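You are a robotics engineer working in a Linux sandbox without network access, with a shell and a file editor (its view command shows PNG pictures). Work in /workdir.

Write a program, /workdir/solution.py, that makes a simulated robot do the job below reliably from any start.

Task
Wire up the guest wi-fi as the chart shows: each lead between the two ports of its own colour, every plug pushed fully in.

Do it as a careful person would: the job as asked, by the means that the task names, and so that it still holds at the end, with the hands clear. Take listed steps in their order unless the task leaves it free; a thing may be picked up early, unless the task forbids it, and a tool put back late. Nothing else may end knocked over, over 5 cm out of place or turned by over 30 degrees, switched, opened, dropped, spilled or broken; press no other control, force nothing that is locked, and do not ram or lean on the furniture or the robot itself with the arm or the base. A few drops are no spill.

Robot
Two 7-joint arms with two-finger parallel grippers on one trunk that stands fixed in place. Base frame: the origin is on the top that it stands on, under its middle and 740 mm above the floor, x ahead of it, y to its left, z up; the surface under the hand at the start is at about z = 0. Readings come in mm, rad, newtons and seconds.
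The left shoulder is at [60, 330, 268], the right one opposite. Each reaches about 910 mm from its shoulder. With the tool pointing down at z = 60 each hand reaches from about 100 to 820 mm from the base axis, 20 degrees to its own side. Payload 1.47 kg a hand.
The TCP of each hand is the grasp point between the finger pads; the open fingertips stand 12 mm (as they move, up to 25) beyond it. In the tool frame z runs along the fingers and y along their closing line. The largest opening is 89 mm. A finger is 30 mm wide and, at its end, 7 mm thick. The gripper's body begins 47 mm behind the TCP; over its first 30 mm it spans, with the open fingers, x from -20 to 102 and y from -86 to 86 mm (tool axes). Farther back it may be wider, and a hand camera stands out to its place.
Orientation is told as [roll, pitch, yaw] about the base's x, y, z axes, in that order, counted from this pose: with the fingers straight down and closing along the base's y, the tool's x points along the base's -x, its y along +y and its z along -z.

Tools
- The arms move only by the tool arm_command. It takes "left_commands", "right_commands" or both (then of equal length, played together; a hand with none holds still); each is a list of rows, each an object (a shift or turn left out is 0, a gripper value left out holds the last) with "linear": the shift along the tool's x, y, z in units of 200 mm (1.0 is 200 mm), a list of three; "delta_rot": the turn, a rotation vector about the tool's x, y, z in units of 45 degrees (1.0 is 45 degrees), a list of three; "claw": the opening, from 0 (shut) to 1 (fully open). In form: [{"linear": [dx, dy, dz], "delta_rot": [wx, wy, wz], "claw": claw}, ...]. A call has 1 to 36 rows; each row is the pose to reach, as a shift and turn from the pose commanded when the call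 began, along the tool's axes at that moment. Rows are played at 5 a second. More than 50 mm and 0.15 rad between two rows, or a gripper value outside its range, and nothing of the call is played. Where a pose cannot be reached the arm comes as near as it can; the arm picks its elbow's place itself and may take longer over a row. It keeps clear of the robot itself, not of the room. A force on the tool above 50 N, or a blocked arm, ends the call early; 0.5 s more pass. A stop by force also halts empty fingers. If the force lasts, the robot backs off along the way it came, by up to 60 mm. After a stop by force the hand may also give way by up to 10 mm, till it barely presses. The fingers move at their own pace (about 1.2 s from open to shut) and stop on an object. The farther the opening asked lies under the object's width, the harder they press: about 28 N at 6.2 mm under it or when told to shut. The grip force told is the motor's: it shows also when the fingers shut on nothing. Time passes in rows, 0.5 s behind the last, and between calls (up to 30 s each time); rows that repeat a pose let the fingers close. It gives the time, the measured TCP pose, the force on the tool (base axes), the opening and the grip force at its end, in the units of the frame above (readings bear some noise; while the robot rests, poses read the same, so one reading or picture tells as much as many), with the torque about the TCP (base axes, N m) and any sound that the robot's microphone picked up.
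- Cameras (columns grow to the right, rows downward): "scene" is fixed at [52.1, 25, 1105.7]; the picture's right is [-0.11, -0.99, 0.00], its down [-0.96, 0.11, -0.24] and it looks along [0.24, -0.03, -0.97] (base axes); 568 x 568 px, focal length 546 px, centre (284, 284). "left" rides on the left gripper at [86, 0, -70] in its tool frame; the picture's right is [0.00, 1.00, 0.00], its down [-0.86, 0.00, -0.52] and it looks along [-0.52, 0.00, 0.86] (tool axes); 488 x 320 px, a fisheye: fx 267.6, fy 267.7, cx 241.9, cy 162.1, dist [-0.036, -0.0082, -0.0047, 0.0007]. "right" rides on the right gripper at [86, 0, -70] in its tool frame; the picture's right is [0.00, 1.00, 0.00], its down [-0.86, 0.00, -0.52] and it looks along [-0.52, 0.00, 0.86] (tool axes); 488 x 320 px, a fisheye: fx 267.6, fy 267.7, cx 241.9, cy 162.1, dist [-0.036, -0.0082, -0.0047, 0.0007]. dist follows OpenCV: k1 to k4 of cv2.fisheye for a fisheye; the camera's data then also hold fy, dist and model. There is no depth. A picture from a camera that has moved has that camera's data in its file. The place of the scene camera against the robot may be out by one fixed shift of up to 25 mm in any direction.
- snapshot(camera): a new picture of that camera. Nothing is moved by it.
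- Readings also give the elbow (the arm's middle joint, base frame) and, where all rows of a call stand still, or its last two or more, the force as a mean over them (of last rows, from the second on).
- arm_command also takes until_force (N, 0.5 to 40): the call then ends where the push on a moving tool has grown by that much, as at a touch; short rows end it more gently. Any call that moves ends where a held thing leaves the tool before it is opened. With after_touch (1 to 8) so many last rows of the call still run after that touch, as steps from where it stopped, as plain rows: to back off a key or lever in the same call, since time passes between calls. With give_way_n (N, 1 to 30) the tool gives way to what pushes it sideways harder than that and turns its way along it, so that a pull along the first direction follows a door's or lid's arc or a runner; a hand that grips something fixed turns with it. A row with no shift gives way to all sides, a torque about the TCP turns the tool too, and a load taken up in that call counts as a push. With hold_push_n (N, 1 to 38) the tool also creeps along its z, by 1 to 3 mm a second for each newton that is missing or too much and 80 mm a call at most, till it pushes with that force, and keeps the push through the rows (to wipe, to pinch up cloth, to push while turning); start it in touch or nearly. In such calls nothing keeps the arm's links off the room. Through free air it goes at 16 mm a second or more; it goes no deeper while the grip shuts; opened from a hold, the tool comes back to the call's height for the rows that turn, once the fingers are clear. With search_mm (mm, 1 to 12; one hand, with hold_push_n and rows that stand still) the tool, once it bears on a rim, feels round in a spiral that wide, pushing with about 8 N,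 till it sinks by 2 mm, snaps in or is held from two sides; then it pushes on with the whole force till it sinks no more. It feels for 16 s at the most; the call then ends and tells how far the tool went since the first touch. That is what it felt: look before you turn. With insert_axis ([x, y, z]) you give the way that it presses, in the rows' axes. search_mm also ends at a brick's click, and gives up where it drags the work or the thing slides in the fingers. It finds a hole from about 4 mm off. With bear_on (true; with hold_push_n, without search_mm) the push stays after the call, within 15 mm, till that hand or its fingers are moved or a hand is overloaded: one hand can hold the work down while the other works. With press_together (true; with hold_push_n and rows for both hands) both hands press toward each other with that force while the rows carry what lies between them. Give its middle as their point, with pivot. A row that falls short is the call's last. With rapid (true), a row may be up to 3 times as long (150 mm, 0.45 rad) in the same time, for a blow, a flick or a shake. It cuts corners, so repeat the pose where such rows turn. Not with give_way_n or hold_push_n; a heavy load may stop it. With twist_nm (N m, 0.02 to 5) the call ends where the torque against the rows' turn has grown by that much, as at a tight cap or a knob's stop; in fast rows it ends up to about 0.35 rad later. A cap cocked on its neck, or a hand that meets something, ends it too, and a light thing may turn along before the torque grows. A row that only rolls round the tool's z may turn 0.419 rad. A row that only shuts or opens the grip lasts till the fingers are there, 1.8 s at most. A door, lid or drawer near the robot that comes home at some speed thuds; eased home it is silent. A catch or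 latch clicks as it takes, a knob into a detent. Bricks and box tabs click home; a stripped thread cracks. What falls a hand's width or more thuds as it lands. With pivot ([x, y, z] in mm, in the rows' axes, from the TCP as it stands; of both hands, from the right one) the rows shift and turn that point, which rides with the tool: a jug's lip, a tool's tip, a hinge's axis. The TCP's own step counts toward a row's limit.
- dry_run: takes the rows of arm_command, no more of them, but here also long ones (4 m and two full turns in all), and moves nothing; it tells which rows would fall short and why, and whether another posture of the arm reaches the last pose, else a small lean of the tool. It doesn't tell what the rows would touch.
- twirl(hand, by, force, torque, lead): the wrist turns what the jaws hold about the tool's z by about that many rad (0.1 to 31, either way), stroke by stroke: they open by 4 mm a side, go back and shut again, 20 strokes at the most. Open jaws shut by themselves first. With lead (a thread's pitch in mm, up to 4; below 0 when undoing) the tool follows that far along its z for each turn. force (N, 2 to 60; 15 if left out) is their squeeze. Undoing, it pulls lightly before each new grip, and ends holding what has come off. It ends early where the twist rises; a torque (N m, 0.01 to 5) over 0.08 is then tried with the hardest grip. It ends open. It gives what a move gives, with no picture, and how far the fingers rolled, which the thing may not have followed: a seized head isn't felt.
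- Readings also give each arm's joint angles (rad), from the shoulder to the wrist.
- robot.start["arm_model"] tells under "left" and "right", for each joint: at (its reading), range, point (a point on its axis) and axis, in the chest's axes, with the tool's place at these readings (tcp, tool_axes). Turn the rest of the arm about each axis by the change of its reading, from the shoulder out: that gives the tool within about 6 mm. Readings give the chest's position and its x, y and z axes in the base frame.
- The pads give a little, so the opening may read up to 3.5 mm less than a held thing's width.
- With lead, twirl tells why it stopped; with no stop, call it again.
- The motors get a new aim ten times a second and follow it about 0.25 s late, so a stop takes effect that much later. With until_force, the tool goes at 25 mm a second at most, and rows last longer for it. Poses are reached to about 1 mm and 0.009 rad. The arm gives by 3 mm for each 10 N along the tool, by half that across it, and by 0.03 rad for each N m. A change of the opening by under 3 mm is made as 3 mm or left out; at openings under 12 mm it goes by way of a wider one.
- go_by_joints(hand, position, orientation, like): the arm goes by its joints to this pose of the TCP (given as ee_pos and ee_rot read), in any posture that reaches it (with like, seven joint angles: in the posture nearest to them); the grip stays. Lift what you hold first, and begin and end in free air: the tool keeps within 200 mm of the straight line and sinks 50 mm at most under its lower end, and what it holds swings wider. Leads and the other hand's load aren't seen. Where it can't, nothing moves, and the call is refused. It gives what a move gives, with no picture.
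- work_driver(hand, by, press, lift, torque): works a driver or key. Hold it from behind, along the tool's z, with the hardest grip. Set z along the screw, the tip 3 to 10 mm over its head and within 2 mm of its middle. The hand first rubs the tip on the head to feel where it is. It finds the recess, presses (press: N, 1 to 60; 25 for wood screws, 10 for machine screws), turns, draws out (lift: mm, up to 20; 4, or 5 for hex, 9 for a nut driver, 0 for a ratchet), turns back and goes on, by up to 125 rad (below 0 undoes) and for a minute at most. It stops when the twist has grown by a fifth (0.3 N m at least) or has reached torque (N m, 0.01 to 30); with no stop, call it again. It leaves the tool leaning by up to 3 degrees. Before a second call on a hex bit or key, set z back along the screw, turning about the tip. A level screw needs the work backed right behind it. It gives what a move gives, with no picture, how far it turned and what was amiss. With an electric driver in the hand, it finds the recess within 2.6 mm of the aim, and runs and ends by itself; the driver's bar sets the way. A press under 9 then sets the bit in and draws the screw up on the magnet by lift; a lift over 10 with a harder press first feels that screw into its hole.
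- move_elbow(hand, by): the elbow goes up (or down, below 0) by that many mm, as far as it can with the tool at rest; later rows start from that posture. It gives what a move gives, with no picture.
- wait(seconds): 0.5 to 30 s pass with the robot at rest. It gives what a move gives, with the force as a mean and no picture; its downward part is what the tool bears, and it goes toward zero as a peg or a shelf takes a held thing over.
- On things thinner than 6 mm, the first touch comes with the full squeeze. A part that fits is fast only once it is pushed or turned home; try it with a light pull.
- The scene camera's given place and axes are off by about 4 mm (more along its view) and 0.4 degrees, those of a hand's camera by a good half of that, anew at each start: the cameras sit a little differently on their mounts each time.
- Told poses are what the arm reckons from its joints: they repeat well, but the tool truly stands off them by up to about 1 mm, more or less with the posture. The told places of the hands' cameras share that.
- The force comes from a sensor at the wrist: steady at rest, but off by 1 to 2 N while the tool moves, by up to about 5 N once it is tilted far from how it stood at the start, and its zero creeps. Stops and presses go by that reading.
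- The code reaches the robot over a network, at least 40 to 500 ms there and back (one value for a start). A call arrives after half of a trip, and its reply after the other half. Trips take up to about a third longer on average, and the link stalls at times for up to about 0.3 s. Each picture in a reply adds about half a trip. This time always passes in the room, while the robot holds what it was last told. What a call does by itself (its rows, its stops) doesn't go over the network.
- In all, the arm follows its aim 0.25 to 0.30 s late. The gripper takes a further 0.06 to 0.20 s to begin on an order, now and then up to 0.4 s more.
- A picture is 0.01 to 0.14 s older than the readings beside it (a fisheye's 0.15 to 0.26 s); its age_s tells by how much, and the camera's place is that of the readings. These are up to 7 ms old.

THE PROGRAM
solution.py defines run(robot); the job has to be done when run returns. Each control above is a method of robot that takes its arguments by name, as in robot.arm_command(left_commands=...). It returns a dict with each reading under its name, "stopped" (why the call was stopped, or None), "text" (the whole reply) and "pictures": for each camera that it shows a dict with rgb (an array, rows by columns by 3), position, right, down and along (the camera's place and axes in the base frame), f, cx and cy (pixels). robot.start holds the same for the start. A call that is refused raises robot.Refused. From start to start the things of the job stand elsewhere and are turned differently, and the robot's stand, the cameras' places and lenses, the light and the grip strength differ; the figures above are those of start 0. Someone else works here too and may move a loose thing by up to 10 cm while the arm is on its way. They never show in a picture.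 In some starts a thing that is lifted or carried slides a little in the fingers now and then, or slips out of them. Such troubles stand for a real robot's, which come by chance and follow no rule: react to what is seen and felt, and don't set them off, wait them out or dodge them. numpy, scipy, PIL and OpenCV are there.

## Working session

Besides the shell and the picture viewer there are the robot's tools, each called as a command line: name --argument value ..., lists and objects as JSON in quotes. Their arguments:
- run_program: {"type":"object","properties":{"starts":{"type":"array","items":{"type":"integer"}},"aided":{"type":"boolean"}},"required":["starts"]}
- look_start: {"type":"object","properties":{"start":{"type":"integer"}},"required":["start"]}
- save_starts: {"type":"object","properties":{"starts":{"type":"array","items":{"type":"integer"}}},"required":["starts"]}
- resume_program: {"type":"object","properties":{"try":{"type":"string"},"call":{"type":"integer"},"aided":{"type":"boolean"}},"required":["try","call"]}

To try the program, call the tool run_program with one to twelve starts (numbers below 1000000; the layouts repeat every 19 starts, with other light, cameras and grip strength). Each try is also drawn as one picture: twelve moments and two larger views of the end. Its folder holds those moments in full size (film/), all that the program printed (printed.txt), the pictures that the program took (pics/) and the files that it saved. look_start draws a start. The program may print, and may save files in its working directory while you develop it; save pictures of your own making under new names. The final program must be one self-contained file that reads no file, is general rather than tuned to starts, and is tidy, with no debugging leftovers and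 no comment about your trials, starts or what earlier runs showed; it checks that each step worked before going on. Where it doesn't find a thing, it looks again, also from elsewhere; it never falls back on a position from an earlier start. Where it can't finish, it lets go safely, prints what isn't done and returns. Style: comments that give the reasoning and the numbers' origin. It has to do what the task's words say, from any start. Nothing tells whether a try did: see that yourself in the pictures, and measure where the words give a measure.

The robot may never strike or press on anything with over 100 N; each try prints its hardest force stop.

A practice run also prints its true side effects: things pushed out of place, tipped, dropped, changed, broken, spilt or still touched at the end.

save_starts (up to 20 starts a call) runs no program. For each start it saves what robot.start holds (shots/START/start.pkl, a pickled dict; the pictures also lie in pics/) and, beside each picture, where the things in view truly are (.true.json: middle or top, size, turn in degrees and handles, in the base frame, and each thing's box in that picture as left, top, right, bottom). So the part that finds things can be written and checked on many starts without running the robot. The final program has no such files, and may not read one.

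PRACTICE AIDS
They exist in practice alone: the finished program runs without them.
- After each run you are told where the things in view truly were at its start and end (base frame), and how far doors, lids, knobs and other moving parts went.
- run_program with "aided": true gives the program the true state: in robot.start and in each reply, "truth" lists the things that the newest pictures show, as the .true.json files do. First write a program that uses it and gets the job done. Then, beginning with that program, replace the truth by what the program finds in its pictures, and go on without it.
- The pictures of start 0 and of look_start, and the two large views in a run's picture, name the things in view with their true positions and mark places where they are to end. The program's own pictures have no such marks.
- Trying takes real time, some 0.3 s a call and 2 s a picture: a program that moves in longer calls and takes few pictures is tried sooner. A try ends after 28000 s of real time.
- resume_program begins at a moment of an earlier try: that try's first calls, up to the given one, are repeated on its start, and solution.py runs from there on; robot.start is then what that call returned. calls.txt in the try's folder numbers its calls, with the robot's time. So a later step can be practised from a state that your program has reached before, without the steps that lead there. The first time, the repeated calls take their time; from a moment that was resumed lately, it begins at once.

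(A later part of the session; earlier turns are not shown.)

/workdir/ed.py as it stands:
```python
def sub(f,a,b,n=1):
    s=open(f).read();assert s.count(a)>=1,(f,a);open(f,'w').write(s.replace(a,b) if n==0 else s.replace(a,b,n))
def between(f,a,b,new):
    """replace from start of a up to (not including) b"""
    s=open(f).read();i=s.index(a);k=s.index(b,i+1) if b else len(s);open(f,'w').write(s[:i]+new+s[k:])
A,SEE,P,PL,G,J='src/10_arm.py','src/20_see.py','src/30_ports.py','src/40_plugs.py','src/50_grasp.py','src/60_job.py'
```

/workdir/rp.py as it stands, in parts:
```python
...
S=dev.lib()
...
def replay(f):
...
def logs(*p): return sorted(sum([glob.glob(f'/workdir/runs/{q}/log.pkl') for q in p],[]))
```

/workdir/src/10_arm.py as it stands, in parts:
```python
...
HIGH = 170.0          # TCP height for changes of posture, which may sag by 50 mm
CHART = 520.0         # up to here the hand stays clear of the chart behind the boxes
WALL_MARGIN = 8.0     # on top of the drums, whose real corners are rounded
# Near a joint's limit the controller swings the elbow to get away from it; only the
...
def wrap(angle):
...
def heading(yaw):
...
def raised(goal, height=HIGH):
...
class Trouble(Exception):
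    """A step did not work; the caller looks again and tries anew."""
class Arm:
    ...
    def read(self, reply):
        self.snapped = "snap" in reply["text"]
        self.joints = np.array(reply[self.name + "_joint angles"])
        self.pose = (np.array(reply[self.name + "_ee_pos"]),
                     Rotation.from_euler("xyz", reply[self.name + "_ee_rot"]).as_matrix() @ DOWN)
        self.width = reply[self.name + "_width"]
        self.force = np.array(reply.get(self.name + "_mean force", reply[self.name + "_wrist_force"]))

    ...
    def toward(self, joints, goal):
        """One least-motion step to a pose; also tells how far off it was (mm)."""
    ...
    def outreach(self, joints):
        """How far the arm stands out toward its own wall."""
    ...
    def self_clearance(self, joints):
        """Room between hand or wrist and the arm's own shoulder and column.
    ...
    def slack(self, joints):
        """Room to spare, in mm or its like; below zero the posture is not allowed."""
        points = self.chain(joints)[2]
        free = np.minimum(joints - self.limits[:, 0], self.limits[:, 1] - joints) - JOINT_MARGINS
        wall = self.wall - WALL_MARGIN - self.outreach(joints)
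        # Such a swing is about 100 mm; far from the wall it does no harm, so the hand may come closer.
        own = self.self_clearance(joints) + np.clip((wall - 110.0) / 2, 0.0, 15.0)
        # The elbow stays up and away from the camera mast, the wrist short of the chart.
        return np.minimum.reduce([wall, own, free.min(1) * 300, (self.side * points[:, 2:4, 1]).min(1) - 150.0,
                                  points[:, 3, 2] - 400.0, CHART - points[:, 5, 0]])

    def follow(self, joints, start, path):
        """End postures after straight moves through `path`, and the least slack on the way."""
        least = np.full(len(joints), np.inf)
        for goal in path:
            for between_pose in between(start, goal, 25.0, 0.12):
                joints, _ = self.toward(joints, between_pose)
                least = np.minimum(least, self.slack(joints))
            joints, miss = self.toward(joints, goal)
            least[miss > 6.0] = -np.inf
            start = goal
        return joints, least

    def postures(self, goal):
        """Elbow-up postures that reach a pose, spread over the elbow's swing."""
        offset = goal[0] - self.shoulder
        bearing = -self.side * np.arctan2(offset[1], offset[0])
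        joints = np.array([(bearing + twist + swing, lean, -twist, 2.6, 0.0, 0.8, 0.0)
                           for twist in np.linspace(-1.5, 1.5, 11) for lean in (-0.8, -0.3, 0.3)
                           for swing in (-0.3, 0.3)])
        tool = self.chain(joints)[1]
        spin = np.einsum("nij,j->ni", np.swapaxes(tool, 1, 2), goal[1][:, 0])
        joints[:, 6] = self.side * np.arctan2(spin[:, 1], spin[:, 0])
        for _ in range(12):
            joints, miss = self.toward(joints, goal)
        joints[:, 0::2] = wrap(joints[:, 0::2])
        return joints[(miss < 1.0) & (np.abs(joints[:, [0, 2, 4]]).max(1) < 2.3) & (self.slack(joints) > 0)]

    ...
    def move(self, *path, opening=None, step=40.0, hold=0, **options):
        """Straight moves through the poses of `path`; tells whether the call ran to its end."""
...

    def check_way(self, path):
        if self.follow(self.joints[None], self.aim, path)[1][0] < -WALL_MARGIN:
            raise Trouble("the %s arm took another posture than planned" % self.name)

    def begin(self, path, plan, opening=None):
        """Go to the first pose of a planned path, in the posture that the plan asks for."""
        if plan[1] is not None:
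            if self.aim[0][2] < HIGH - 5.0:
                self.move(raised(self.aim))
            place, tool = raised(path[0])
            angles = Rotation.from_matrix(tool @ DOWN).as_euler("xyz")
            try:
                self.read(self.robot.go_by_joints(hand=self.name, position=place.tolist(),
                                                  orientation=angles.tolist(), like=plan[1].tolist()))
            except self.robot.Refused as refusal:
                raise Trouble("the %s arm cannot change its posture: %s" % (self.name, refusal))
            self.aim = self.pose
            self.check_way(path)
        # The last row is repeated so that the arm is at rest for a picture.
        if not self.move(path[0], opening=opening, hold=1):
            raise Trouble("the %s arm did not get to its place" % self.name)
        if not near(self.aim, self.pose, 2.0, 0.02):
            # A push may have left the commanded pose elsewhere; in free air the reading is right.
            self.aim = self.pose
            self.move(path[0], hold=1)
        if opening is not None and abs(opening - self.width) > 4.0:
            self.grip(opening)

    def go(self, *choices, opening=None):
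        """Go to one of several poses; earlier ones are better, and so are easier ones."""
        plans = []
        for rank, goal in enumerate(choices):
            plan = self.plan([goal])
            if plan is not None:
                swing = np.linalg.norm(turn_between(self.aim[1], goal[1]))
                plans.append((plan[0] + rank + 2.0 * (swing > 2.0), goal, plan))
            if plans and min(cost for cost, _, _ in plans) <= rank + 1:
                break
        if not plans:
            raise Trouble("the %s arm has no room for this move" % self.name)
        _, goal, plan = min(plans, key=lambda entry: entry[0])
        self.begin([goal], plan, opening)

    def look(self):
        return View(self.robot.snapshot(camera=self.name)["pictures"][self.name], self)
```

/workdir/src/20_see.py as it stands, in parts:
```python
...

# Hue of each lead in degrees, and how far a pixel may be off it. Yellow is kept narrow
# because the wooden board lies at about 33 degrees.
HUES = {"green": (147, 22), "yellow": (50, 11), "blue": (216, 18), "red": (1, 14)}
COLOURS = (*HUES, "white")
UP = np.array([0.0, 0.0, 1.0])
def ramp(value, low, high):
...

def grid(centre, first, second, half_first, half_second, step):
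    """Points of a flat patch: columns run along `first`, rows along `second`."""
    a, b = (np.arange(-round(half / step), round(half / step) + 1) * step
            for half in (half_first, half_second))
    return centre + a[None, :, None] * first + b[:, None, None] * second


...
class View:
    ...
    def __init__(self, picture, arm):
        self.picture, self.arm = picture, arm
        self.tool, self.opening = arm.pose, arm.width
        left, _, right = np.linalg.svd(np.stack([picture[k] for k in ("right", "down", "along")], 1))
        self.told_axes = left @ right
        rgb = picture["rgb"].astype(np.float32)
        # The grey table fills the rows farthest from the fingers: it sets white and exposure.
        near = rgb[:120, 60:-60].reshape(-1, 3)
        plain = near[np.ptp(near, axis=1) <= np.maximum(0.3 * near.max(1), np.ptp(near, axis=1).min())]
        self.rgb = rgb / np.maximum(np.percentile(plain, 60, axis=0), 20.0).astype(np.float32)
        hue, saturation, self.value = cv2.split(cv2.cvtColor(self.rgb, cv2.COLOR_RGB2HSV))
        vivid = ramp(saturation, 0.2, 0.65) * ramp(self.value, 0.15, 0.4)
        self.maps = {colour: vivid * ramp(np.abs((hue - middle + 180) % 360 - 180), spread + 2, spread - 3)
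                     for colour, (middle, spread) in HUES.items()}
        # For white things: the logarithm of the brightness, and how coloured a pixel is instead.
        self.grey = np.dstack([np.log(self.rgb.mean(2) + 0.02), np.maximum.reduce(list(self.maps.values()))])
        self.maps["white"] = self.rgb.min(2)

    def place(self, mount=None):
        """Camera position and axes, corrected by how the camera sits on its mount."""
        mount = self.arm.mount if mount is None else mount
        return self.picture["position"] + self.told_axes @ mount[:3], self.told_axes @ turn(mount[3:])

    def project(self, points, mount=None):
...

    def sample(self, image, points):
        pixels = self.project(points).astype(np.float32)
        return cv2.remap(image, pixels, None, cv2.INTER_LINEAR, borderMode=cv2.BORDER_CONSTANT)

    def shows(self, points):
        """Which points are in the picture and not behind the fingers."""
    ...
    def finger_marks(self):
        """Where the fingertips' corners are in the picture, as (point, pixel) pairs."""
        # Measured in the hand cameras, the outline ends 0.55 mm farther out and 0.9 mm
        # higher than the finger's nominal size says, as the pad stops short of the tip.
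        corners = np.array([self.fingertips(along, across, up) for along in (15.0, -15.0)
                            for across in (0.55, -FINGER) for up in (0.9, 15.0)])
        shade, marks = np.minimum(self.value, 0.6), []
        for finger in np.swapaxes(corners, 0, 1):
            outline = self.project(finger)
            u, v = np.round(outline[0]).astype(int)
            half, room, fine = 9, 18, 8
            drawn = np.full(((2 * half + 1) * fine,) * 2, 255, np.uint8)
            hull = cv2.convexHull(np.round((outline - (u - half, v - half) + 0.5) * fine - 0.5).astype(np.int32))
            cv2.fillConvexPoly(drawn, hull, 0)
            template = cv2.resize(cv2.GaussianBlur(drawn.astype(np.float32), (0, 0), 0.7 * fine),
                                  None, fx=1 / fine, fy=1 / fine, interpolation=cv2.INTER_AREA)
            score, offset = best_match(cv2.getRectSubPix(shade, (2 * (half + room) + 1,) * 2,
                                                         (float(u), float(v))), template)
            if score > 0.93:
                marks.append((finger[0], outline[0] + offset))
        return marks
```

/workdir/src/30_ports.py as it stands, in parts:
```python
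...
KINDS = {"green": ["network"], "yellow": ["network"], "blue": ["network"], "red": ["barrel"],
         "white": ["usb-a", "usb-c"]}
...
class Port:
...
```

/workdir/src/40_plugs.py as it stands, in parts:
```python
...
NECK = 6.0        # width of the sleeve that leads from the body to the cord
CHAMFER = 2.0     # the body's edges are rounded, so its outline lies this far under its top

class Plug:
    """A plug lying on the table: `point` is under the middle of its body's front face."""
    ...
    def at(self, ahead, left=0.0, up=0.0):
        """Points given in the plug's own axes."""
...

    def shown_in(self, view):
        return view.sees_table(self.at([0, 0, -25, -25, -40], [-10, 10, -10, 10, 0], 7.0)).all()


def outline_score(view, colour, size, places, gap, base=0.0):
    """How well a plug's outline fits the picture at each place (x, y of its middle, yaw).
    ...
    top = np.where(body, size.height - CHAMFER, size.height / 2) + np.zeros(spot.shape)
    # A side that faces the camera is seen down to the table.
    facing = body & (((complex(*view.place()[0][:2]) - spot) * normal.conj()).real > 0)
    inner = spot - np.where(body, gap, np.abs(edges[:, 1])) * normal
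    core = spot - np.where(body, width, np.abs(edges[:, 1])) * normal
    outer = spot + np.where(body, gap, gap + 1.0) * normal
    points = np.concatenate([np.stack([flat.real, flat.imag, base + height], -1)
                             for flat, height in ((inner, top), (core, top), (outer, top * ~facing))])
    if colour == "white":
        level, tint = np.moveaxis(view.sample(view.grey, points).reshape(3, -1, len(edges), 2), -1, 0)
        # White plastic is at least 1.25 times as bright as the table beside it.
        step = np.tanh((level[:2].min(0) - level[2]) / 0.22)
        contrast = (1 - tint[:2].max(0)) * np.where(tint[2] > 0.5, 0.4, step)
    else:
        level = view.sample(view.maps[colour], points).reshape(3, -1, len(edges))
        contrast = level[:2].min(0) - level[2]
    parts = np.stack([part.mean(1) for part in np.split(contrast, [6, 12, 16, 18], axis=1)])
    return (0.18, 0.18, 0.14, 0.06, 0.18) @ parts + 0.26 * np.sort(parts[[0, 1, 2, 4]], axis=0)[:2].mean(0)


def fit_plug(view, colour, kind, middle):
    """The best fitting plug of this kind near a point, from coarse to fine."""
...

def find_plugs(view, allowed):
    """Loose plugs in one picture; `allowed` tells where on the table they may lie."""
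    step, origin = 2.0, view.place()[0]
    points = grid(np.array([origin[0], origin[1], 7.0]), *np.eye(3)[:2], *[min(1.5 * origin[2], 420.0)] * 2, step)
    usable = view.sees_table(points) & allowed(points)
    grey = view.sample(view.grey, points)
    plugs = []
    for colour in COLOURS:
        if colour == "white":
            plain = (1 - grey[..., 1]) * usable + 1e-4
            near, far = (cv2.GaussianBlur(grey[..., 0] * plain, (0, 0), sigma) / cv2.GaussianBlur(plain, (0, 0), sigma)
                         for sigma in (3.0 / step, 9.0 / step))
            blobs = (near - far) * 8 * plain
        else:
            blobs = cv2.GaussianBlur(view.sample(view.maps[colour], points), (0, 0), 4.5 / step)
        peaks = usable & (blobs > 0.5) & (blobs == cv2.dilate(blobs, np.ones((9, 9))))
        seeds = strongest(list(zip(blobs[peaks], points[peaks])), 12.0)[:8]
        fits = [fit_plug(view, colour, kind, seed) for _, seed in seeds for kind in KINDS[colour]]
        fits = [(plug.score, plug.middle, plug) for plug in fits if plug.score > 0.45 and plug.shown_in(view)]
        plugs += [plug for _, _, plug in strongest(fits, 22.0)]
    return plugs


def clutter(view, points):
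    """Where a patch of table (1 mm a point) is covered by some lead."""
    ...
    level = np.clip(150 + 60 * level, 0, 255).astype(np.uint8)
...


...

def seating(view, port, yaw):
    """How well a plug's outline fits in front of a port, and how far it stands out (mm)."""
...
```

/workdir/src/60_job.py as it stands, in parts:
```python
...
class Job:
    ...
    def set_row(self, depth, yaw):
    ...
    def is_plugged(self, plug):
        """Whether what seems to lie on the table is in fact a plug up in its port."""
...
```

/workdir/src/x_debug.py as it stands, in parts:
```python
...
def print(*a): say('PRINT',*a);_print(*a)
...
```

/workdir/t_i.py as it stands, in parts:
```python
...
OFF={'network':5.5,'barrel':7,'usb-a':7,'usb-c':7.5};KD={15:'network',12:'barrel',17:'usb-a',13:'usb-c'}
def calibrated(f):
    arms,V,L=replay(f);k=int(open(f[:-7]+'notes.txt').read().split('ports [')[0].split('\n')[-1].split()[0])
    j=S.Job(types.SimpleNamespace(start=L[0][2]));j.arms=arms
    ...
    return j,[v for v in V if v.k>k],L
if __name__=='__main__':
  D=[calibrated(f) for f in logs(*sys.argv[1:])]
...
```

```bash
cd /workdir && cp -r src src_010 && cat > e1.py <<'E'
from ed import *
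# ---- arm
sub(A,'''WALL_MARGIN = 8.0 ''','''SWING = 110.0         # how far the controller may swing the elbow on its own
WALL_MARGIN = 8.0 ''')
sub(A,'''        # Such a swing is about 100 mm; far from the wall it does no harm, so the hand may come closer.
        own = self.self_clearance(joints) + np.clip((wall - 110.0) / 2, 0.0, 15.0)''','''        # Far from the wall a swing of the elbow does no harm, so the hand may come closer.
        own = self.self_clearance(joints) + np.clip((wall - SWING) / 2, 0.0, 15.0)''')
between(A,'    def follow(','    def postures(','''    def safety(self, joints):
        """Like the slack, but asks only that the arm cannot strike the wall."""
        return np.maximum(self.slack(joints) + WALL_MARGIN, self.wall - SWING - self.outreach(joints))

    def follow(self, joints, start, path, room=None):
        """End postures after straight moves through `path`, and the least room on the way."""
        least = np.full(len(joints), np.inf)
        for goal in path:
            for step in [*between(start, goal, 25.0, 0.12), goal]:
                joints, _ = self.toward(joints, step)
                least = np.minimum(least, (room or self.slack)(joints))
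            joints, miss = self.toward(joints, goal)
            least[miss > 6.0] = -np.inf
            start = goal
        return joints, least

''')
between(A,'    def check_way(','    def begin(','''    def is_safe(self, path):
        return self.follow(self.joints[None], self.aim, path, self.safety)[1][0] > 0

    def check_way(self, path):
        if not self.is_safe(path):
            raise Trouble("the %s arm took another posture than planned" % self.name)

''')
between(A,'        if not plans:\n','    def look(','''        if plans:
            _, goal, plan = min(plans, key=lambda entry: entry[0])
            return self.begin([goal], plan, opening)
        # From a cramped posture the way by joints sags far, so it has to begin higher up.
        lifted = raised(self.aim, 2 * HIGH)
        if self.aim[0][2] > 1.8 * HIGH or not (self.is_safe([lifted]) and self.move(lifted)):
            raise Trouble("the %s arm has no room for this move" % self.name)
        self.go(*choices, opening=opening)

''')
sub(A,'''        self.snapped = "snap" in reply["text"]
''','''        self.snapped = "snap" in reply["text"]
''')
# ---- view
sub(SEE,'self.rgb = rgb / np','rgb /= np');sub(SEE,'self.rgb','rgb',0)
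# ---- plugs
between(PL,'''    if colour == "white":
        level, tint = np.moveaxis(view.sample(view.grey, points).reshape''','    parts = np.stack','''    level, foreign = np.moveaxis(view.sample(view.grey, points).reshape(3, -1, len(edges), 2), -1, 0)
    if colour == "white":
        # White plastic is at least 1.25 times as bright as the table beside it.
        inside = np.minimum(level[0], np.where(foreign[1] > 0.3, level[0], level[1]))
        contrast = np.where(foreign[2] > 0.5, HIDDEN, np.tanh((inside - level[2]) / 0.22))
    else:
        level = view.sample(view.maps[colour], points).reshape(3, -1, len(edges))
        foreign = foreign - level
        contrast = np.minimum(level[0], level[1] + foreign[1]) - level[2]
    contrast = contrast + foreign[0] * (HIDDEN - contrast)
''')
sub(PL,'''CHAMFER = 2.0 ''','''HIDDEN = 0.45     # what a piece of outline counts where another lead lies over it
CHAMFER = 2.0 ''')
sub(PL,'''def find_plugs(view, allowed):
    """Loose plugs in one picture; `allowed` tells where on the table they may lie."""''','''def find_plugs(view, allowed, kinds):
    """Loose plugs of these kinds (by colour); `allowed` tells where on the table they may lie."""''')
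sub(PL,'    for colour in COLOURS:\n        if colour == "white":\n            plain','    for colour in kinds:\n        if colour == "white":\n            plain')
sub(PL,'''            blobs = cv2.GaussianBlur(view.sample(view.maps[colour], points), (0, 0), 4.5 / step)
''','''            own = view.sample(view.maps[colour], points)
            blobs, foreign = (cv2.GaussianBlur(share, (0, 0), 4.5 / step) for share in (own, grey[..., 1] - own))
            blobs /= np.maximum(1 - foreign, 0.5)
''')
sub(PL,'for kind in KINDS[colour]]\n        fits = [(plug','for kind in kinds[colour]]\n        fits = [(plug')
E
python3 e1.py && cat > t_m.py <<'E'
from t_i import *
import os,cv2
if not os.path.exists('cal.pkl'):
    C={}
    for f in logs('010_*'):
        if os.path.exists(f[:-7]+'notes.txt'):
            j,V,L=calibrated(f);C[f]=([a.mount for a in j.arms],[a.wall for a in j.arms],[(p.colour,p.kind,p.point) for p in j.ports],j.face,j.yaw,V[0].k)
    pickle.dump(C,open('cal.pkl','wb'))
C=pickle.load(open('cal.pkl','rb'))
def load(f):
    arms,V,L=replay(f);j=S.Job(types.SimpleNamespace(start=L[0][2]));j.arms=arms;m,w,p,fa,y,k=C[f]
    for a,mm,ww in zip(arms,m,w): a.mount,a.wall=mm,ww
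    j.ports=[S.Port(*q) for q in p];j.set_row(fa,y);return j,[v for v in V if v.k>=k],L
def fill(j,v,L):
    T={}
    for n,k,o in L[:v.k+1]:
        for t in o.get('truth') or []:
            if t['name'].endswith('plug'):
                for p in j.ports:
                    if t['name'].startswith(p.colour) and np.linalg.norm(t['centre']-p.point)<12: T[p]=1
    for p in j.ports: p.filled=p in T
if __name__=='__main__':
  miss=[];false=[];N=0
  for f in C:
    j,V,L=load(f)
    for v in V[:55]:
        fill(j,v,L)
        kinds={c:{p.kind for p in j.ports if p.colour==c and not p.filled} for c in S.COLOURS};kinds={c:k for c,k in kinds.items() if k}
        found=[q for q in S.find_plugs(v,j.on_table,kinds) if not j.is_plugged(q)];good=[]
        crop=lambda P:cv2.getRectSubPix(v.picture['rgb'],(80,80),tuple(map(float,v.project(P.middle+5*S.UP))))
        for t in v.truth:
            if not t['name'].endswith('plug') or (t['centre'][0]>400 and t['centre'][2]>45): continue
            kind=KD.get(round(t['size'][0]))
            yaw=np.radians(t['yaw']+90);p=np.array([*t['centre'][:2],0])+S.heading(yaw)*OFF[kind]
            P=S.Plug(t['name'].split()[0],kind,p,yaw,1,v)
            hit=[q for q in found if q.colour==P.colour and np.linalg.norm(q.middle-P.middle)<8 and abs(S.wrap(q.yaw-yaw))<.3];good+=hit
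            if not P.shown_in(v): continue
            sc=max([q.score for q in hit]+[0]);N+=1
            if sc<.62: miss.append((f.split('/')[-2][9:],v.k,P.colour[0],float(sc),crop(P)))
        false+=[(f.split('/')[-2][9:],v.k,'F'+q.colour[0],float(q.score),crop(q)) for q in found if q not in good and q.score>.55]
  print(N,len(miss),len(false),sum(m[3]==0 for m in miss))
  M=miss[::max(1,len(miss)//27+1)]+sorted(false,key=lambda m:-m[3])[:18];T=[]
  for s,k,c,sc,im in M:
    im=cv2.resize(im[...,::-1],None,fx=1.8,fy=1.8,interpolation=cv2.INTER_CUBIC);cv2.putText(im,'%s/%d %s %.2f'%(s,k,c,sc),(2,12),0,.45,(255,0,255),1);T.append(im)
  while len(T)%9:T.append(T[0]*0)
  cv2.imwrite('/workdir/view/a.png',np.vstack([np.hstack(T[i:i+9]) for i in range(0,len(T),9)]))
E
time python3 t_m.py
```

```text
1112 53 265 32
real	2m26.856s
user	2m34.001s
sys	0m2.997s
```

View /workdir/view/a.png

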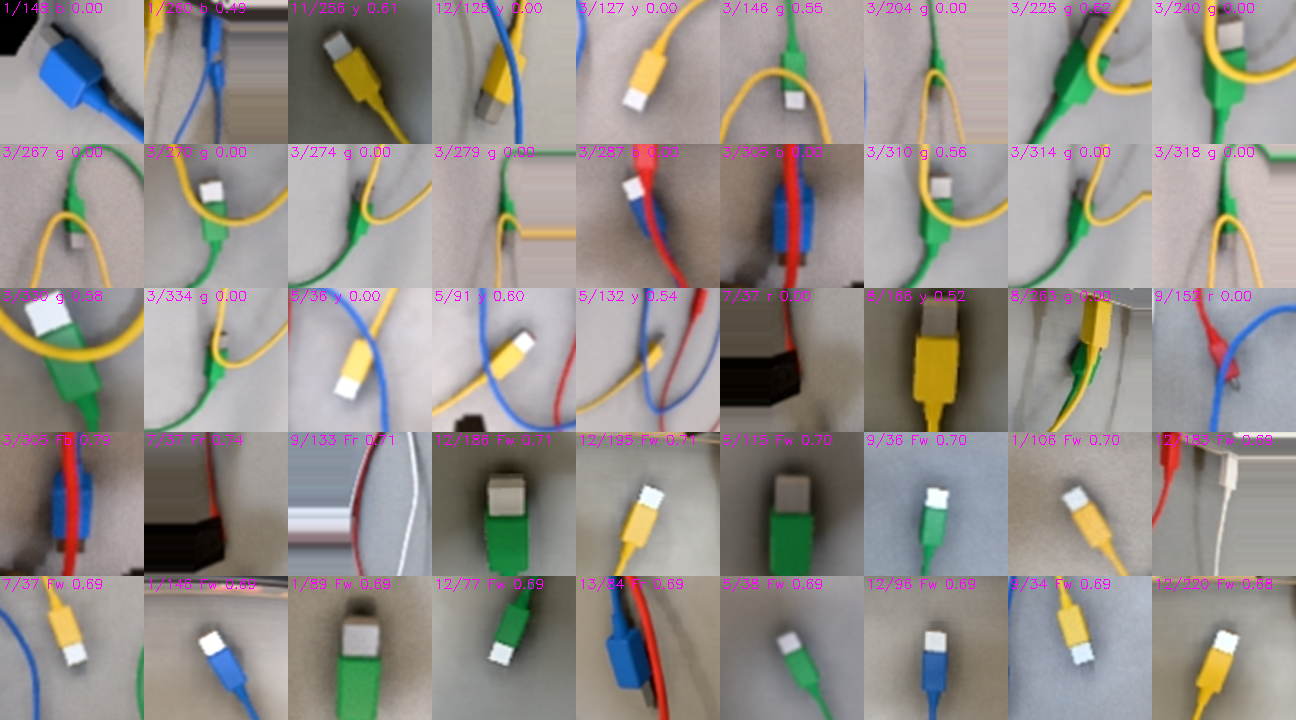

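```bash
cd /workdir && cat > t_u.py <<'E'
from t_m import *
T=[]
for s,k,c in ((3,270,'green'),(3,240,'green'),(8,166,'yellow'),(5,36,'yellow'),(9,152,'red'),(3,305,'blue'),(1,148,'blue'),(8,346,'green')):
    j,V,L=load(f'/workdir/runs/010_start{s}/log.pkl');v=[v for v in V if v.k>=k][0]
    for t in v.truth:
        if t['name']!=c+' plug' or t['centre'][2]>40: continue
        kind=KD.get(round(t['size'][0]));yaw=np.radians(t['yaw']+90);p=np.array([*t['centre'][:2],0])+S.heading(yaw)*OFF[kind];P=S.Plug(c,kind,p,yaw,1,v)
        if not P.shown_in(v): continue
        f=S.fit_plug(v,c,kind,P.middle);px=tuple(map(float,v.project(P.middle+5*S.UP)))
        true=S.outline_score(v,c,P.size,np.array([[*P.middle[:2],yaw]]),1.5)
        rgb=cv2.getRectSubPix(v.picture['rgb'],(80,80),px)
        print(s,k,'fit %.2f'%f.score,(f.point-p).round(1),'dyaw %.0f'%np.degrees(S.wrap(f.yaw-yaw)),'true',true,'rgb',rgb[40,40],'own',cv2.getRectSubPix(v.maps[c],(1,1),px),'ground',rgb[40,15])
        T.append(np.vstack([rgb[...,::-1],*[np.dstack([cv2.getRectSubPix(np.ascontiguousarray(m),(80,80),px)*255]*3).astype(np.uint8) for m in (v.maps[c],v.grey[...,1])]]))
cv2.imwrite('view/a.png',cv2.resize(np.hstack(T),None,fx=1.6,fy=1.6))
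E
python3 t_u.py
```

```text
3 270 fit 0.47 [-0.5 -2.1  0. ] dyaw -9 true [0.24] rgb [161 154  52] own [[0.]] ground [160 155 154]
3 240 fit 0.96 [1.6 0.8 0. ] dyaw -0 true [0.81] rgb [ 53 148  79] own [[1.]] ground [128 120 110]
3 240 fit 0.72 [ 0.3 -0.1  0. ] dyaw -1 true [0.71] rgb [216 209  89] own [[0.]] ground [181 178 181]
8 166 fit 0.53 [-2.3 -1.6  0. ] dyaw 1 true [0.47] rgb [186 146  11] own [[1.]] ground [102  94  77]
5 36 fit 0.75 [ 0.8 -0.7  0. ] dyaw 1 true [0.58] rgb [255 230 113] own [[0.76]] ground [207 200 202]
5 36 fit 0.49 [ 0.7 -0.2  0. ] dyaw -1 true [0.46] rgb [255 238 142] own [[0.51]] ground [196 193 200]
9 152 fit 0.58 [-0.  -1.2  0. ] dyaw -2 true [0.47] rgb [ 94 104 196] own [[0.]] ground [154 157 161]
9 152 fit 0.94 [0.7 0.1 0. ] dyaw -2 true [0.77] rgb [207  43  38] own [[1.]] ground [147 149 153]
3 305 fit 0.80 [-22.2  -9.3   0. ] dyaw -180 true [0.61] rgb [207  33  25] own [[0.]] ground [120 104  91]
1 148 fit 0.81 [0.7 1.  0. ] dyaw 1 true [0.79] rgb [ 37 114 217] own [[1.]] ground [170 165 165]
```

View /workdir/view/a.png

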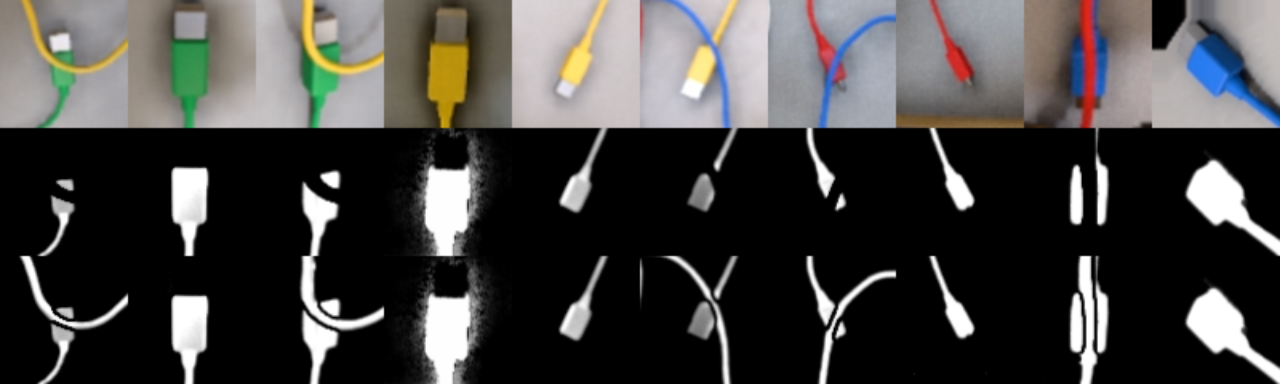

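```bash
cd /workdir && cat > e2.py <<'E'
from ed import *
between(SEE,'# Hue of each lead','COLOURS =','''# Hue of each lead in degrees, how far a pixel may be off it, and its least brightness (the
# table's is 1). Yellow is kept narrow because the wooden board lies at about 33 degrees,
# and bright because a yellow plug tints the shadow round it.
HUES = {"green": (147, 22, 0.15), "yellow": (50, 11, 0.45), "blue": (216, 18, 0.15), "red": (1, 14, 0.15)}
''')
between(SEE,'        vivid = ramp(sat','    def place(','''        self.maps = {colour: ramp(saturation, 0.2, 0.55) * ramp(self.value, dim, dim + 0.25)
                     * ramp(np.abs((hue - middle + 180) % 360 - 180), spread + 2, spread - 3)
                     for colour, (middle, spread, dim) in HUES.items()}
        # Where leads of other colours are, with the pixel of blur along their edges.
        self.foreign = {colour: cv2.dilate(np.maximum.reduce([self.maps[c] for c in HUES if c != colour]), None)
                        for colour in COLOURS}
        self.maps["white"] = rgb.min(2)
        self.grey = np.log(rgb.mean(2) + 0.02)     # white things stand out by a ratio of brightness

''')
between(PL,'    level, foreign = np.moveaxis(','    parts = np.stack','''    level, foreign = (view.sample(image, points).reshape(3, -1, len(edges)) for image in
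                      (view.grey if colour == "white" else view.maps[colour], view.foreign[colour]))
    if colour == "white":
        # White plastic is at least 1.25 times as bright as the table beside it.
        inside = np.minimum(level[0], np.where(foreign[1] > 0.3, level[0], level[1]))
        contrast = np.where(foreign[2] > 0.5, HIDDEN, np.tanh((inside - level[2]) / 0.22))
    else:
        foreign = foreign * (1 - level)
        contrast = np.minimum(level[0], level[1] + foreign[1]) - level[2]
    # A cord hides a third of the outline at most; what hides more is another plug.
    neutral = HIDDEN * ramp(foreign[0].mean(1, keepdims=True), 0.5, 0.33)
    contrast = contrast + foreign[0] * (neutral - contrast)
''')
sub(PL,'''    return (0.18, 0.18, 0.14, 0.06, 0.18) @ parts + 0.26 * np.sort(parts[[0, 1, 2, 4]], axis=0)[:2].mean(0)
''','''    score = (0.18, 0.18, 0.14, 0.06, 0.18) @ parts + 0.26 * np.sort(parts[[0, 1, 2, 4]], axis=0)[:2].mean(0)
    # With its neck hidden a plug fits either way round; then it more likely faces the boxes.
    return score + 0.15 * np.minimum(np.cos(places[:, 2]), 0.0)
''')
between(PL,'    grey = view.sample(view.grey, points)\n','        peaks = usable','''    plugs = []
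    for colour in kinds:
        plain = 1 - view.sample(view.foreign[colour], points)
        if colour == "white":
            plain = plain * usable + 1e-4
            level = view.sample(view.grey, points) * plain
            close, wide = (blur(level, sigma / step) / blur(plain, sigma / step) for sigma in (3.0, 9.0))
            blobs = (close - wide) * 8 * plain
        else:
            blobs = blur(view.sample(view.maps[colour], points), 4.5 / step) / np.maximum(blur(plain, 4.5 / step), 0.5)
''')
sub(PL,'blobs > 0.5) &','blobs > 0.45) &')
sub(SEE,'def grid(','''def blur(image, sigma):
    return cv2.GaussianBlur(image, (0, 0), sigma)


def grid(''')
sub(SEE,'''cv2.resize(cv2.GaussianBlur(drawn.astype(np.float32), (0, 0), 0.7 * fine),
                                  None, fx''','''cv2.resize(blur(drawn.astype(np.float32), 0.7 * fine), None,
                                  fx''')
between(PL,'def clutter(','def seating(','''def cords(view, points, colours):
    """Where leads of these colours show in a patch of points that lie 1 mm apart."""
    found = np.zeros(points.shape[:2], bool)
    for colour in colours:
        if colour == "white":
            level = np.clip(150 + 60 * view.sample(view.grey, points), 0, 255).astype(np.uint8)
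            bright = level.astype(int) - cv2.medianBlur(level, 17) > 11     # by a fifth
            found |= bright & (view.sample(view.foreign[colour], points) < 0.2)
        else:
            found |= view.sample(view.maps[colour], points) > 0.5
    return found & view.shows(points)


def surroundings(plug, lying, hanging, drape):
    """Places (ahead, left) in the plug's axes where cords lie beside it, lie on it, and hang.

    One picture has no depth, so each colour is looked for at the height where its lead
    should be: on the table, or at the height `drape` gives for a lead that is plugged in.
    """
    view, size = plug.view, plug.size
    ahead, left = np.meshgrid(np.arange(-70.0, 31.0), np.arange(-40.0, 41.0))
    table = plug.at(ahead, left, 3.0)
    beside = cords(view, table, lying) & ~plug.covers(table, -90.0, size.tip + 3.0)
    top = plug.at(ahead, left, size.height + 2.0)
    upon = cords(view, top, set(lying) - {plug.colour, "white"})
    if plug.colour != "white" and "white" in lying:
        # A white cord shows as a gap in the body's own colour.
        gap = view.sample(view.maps[plug.colour] + view.foreign[plug.colour], top) < 0.2
        upon |= gap & (ahead < -4) & (ahead > 2 - size.length)
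    upon &= (np.abs(left) < size.width / 2 - 3.5) & (ahead > -size.length - 6) & (ahead < size.tip)
    air = plug.at(ahead, left, drape(table))
    above = cords(view, air, set(hanging) - {plug.colour, "white"})
    if plug.colour != "white" and "white" in hanging:
        # The plug's metal tip is as bright as a white cord.
        above |= cords(view, air, ["white"]) & ~plug.covers(air, -3.0, size.tip + 3.0)
    return [np.stack([ahead[where], left[where]], 1) for where in (beside, upon, above)]


''')
sub(PL,'''    def shown_in(self, view):''','''    def places(self, points):
        """Points as seen from above in the plug's own axes: (ahead, left)."""
        return (points - self.point) @ np.stack([heading(self.yaw), heading(self.yaw + np.pi / 2)], 1)

    def covers(self, points, rear, front):
        """Which points fall, in the plug's picture, on its own stretch from `rear` to `front`."""
        hit = False
        for height in (0.0, self.size.height):
            ahead, left = np.moveaxis(self.places(self.view.along_sight(points, height)), -1, 0)
            hit |= (np.abs(left) < self.size.width / 2 + 1.5) & (ahead > rear) & (ahead < front)
        return hit

    def shown_in(self, view):''')
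sub(SEE,'''    def sample(self, image''','''    def along_sight(self, points, height):
        """Where the lines of sight through these points pass a given height."""
        eye = self.place()[0]
        return eye + (points - eye) * (eye[2] - height) / (eye[2] - points[..., 2:])

    def sample(self, image''')
E
python3 e2.py && time python3 t_m.py
```

```text
1112 23 48 14
real	2m2.418s
user	2m4.067s
sys	0m3.345s
```

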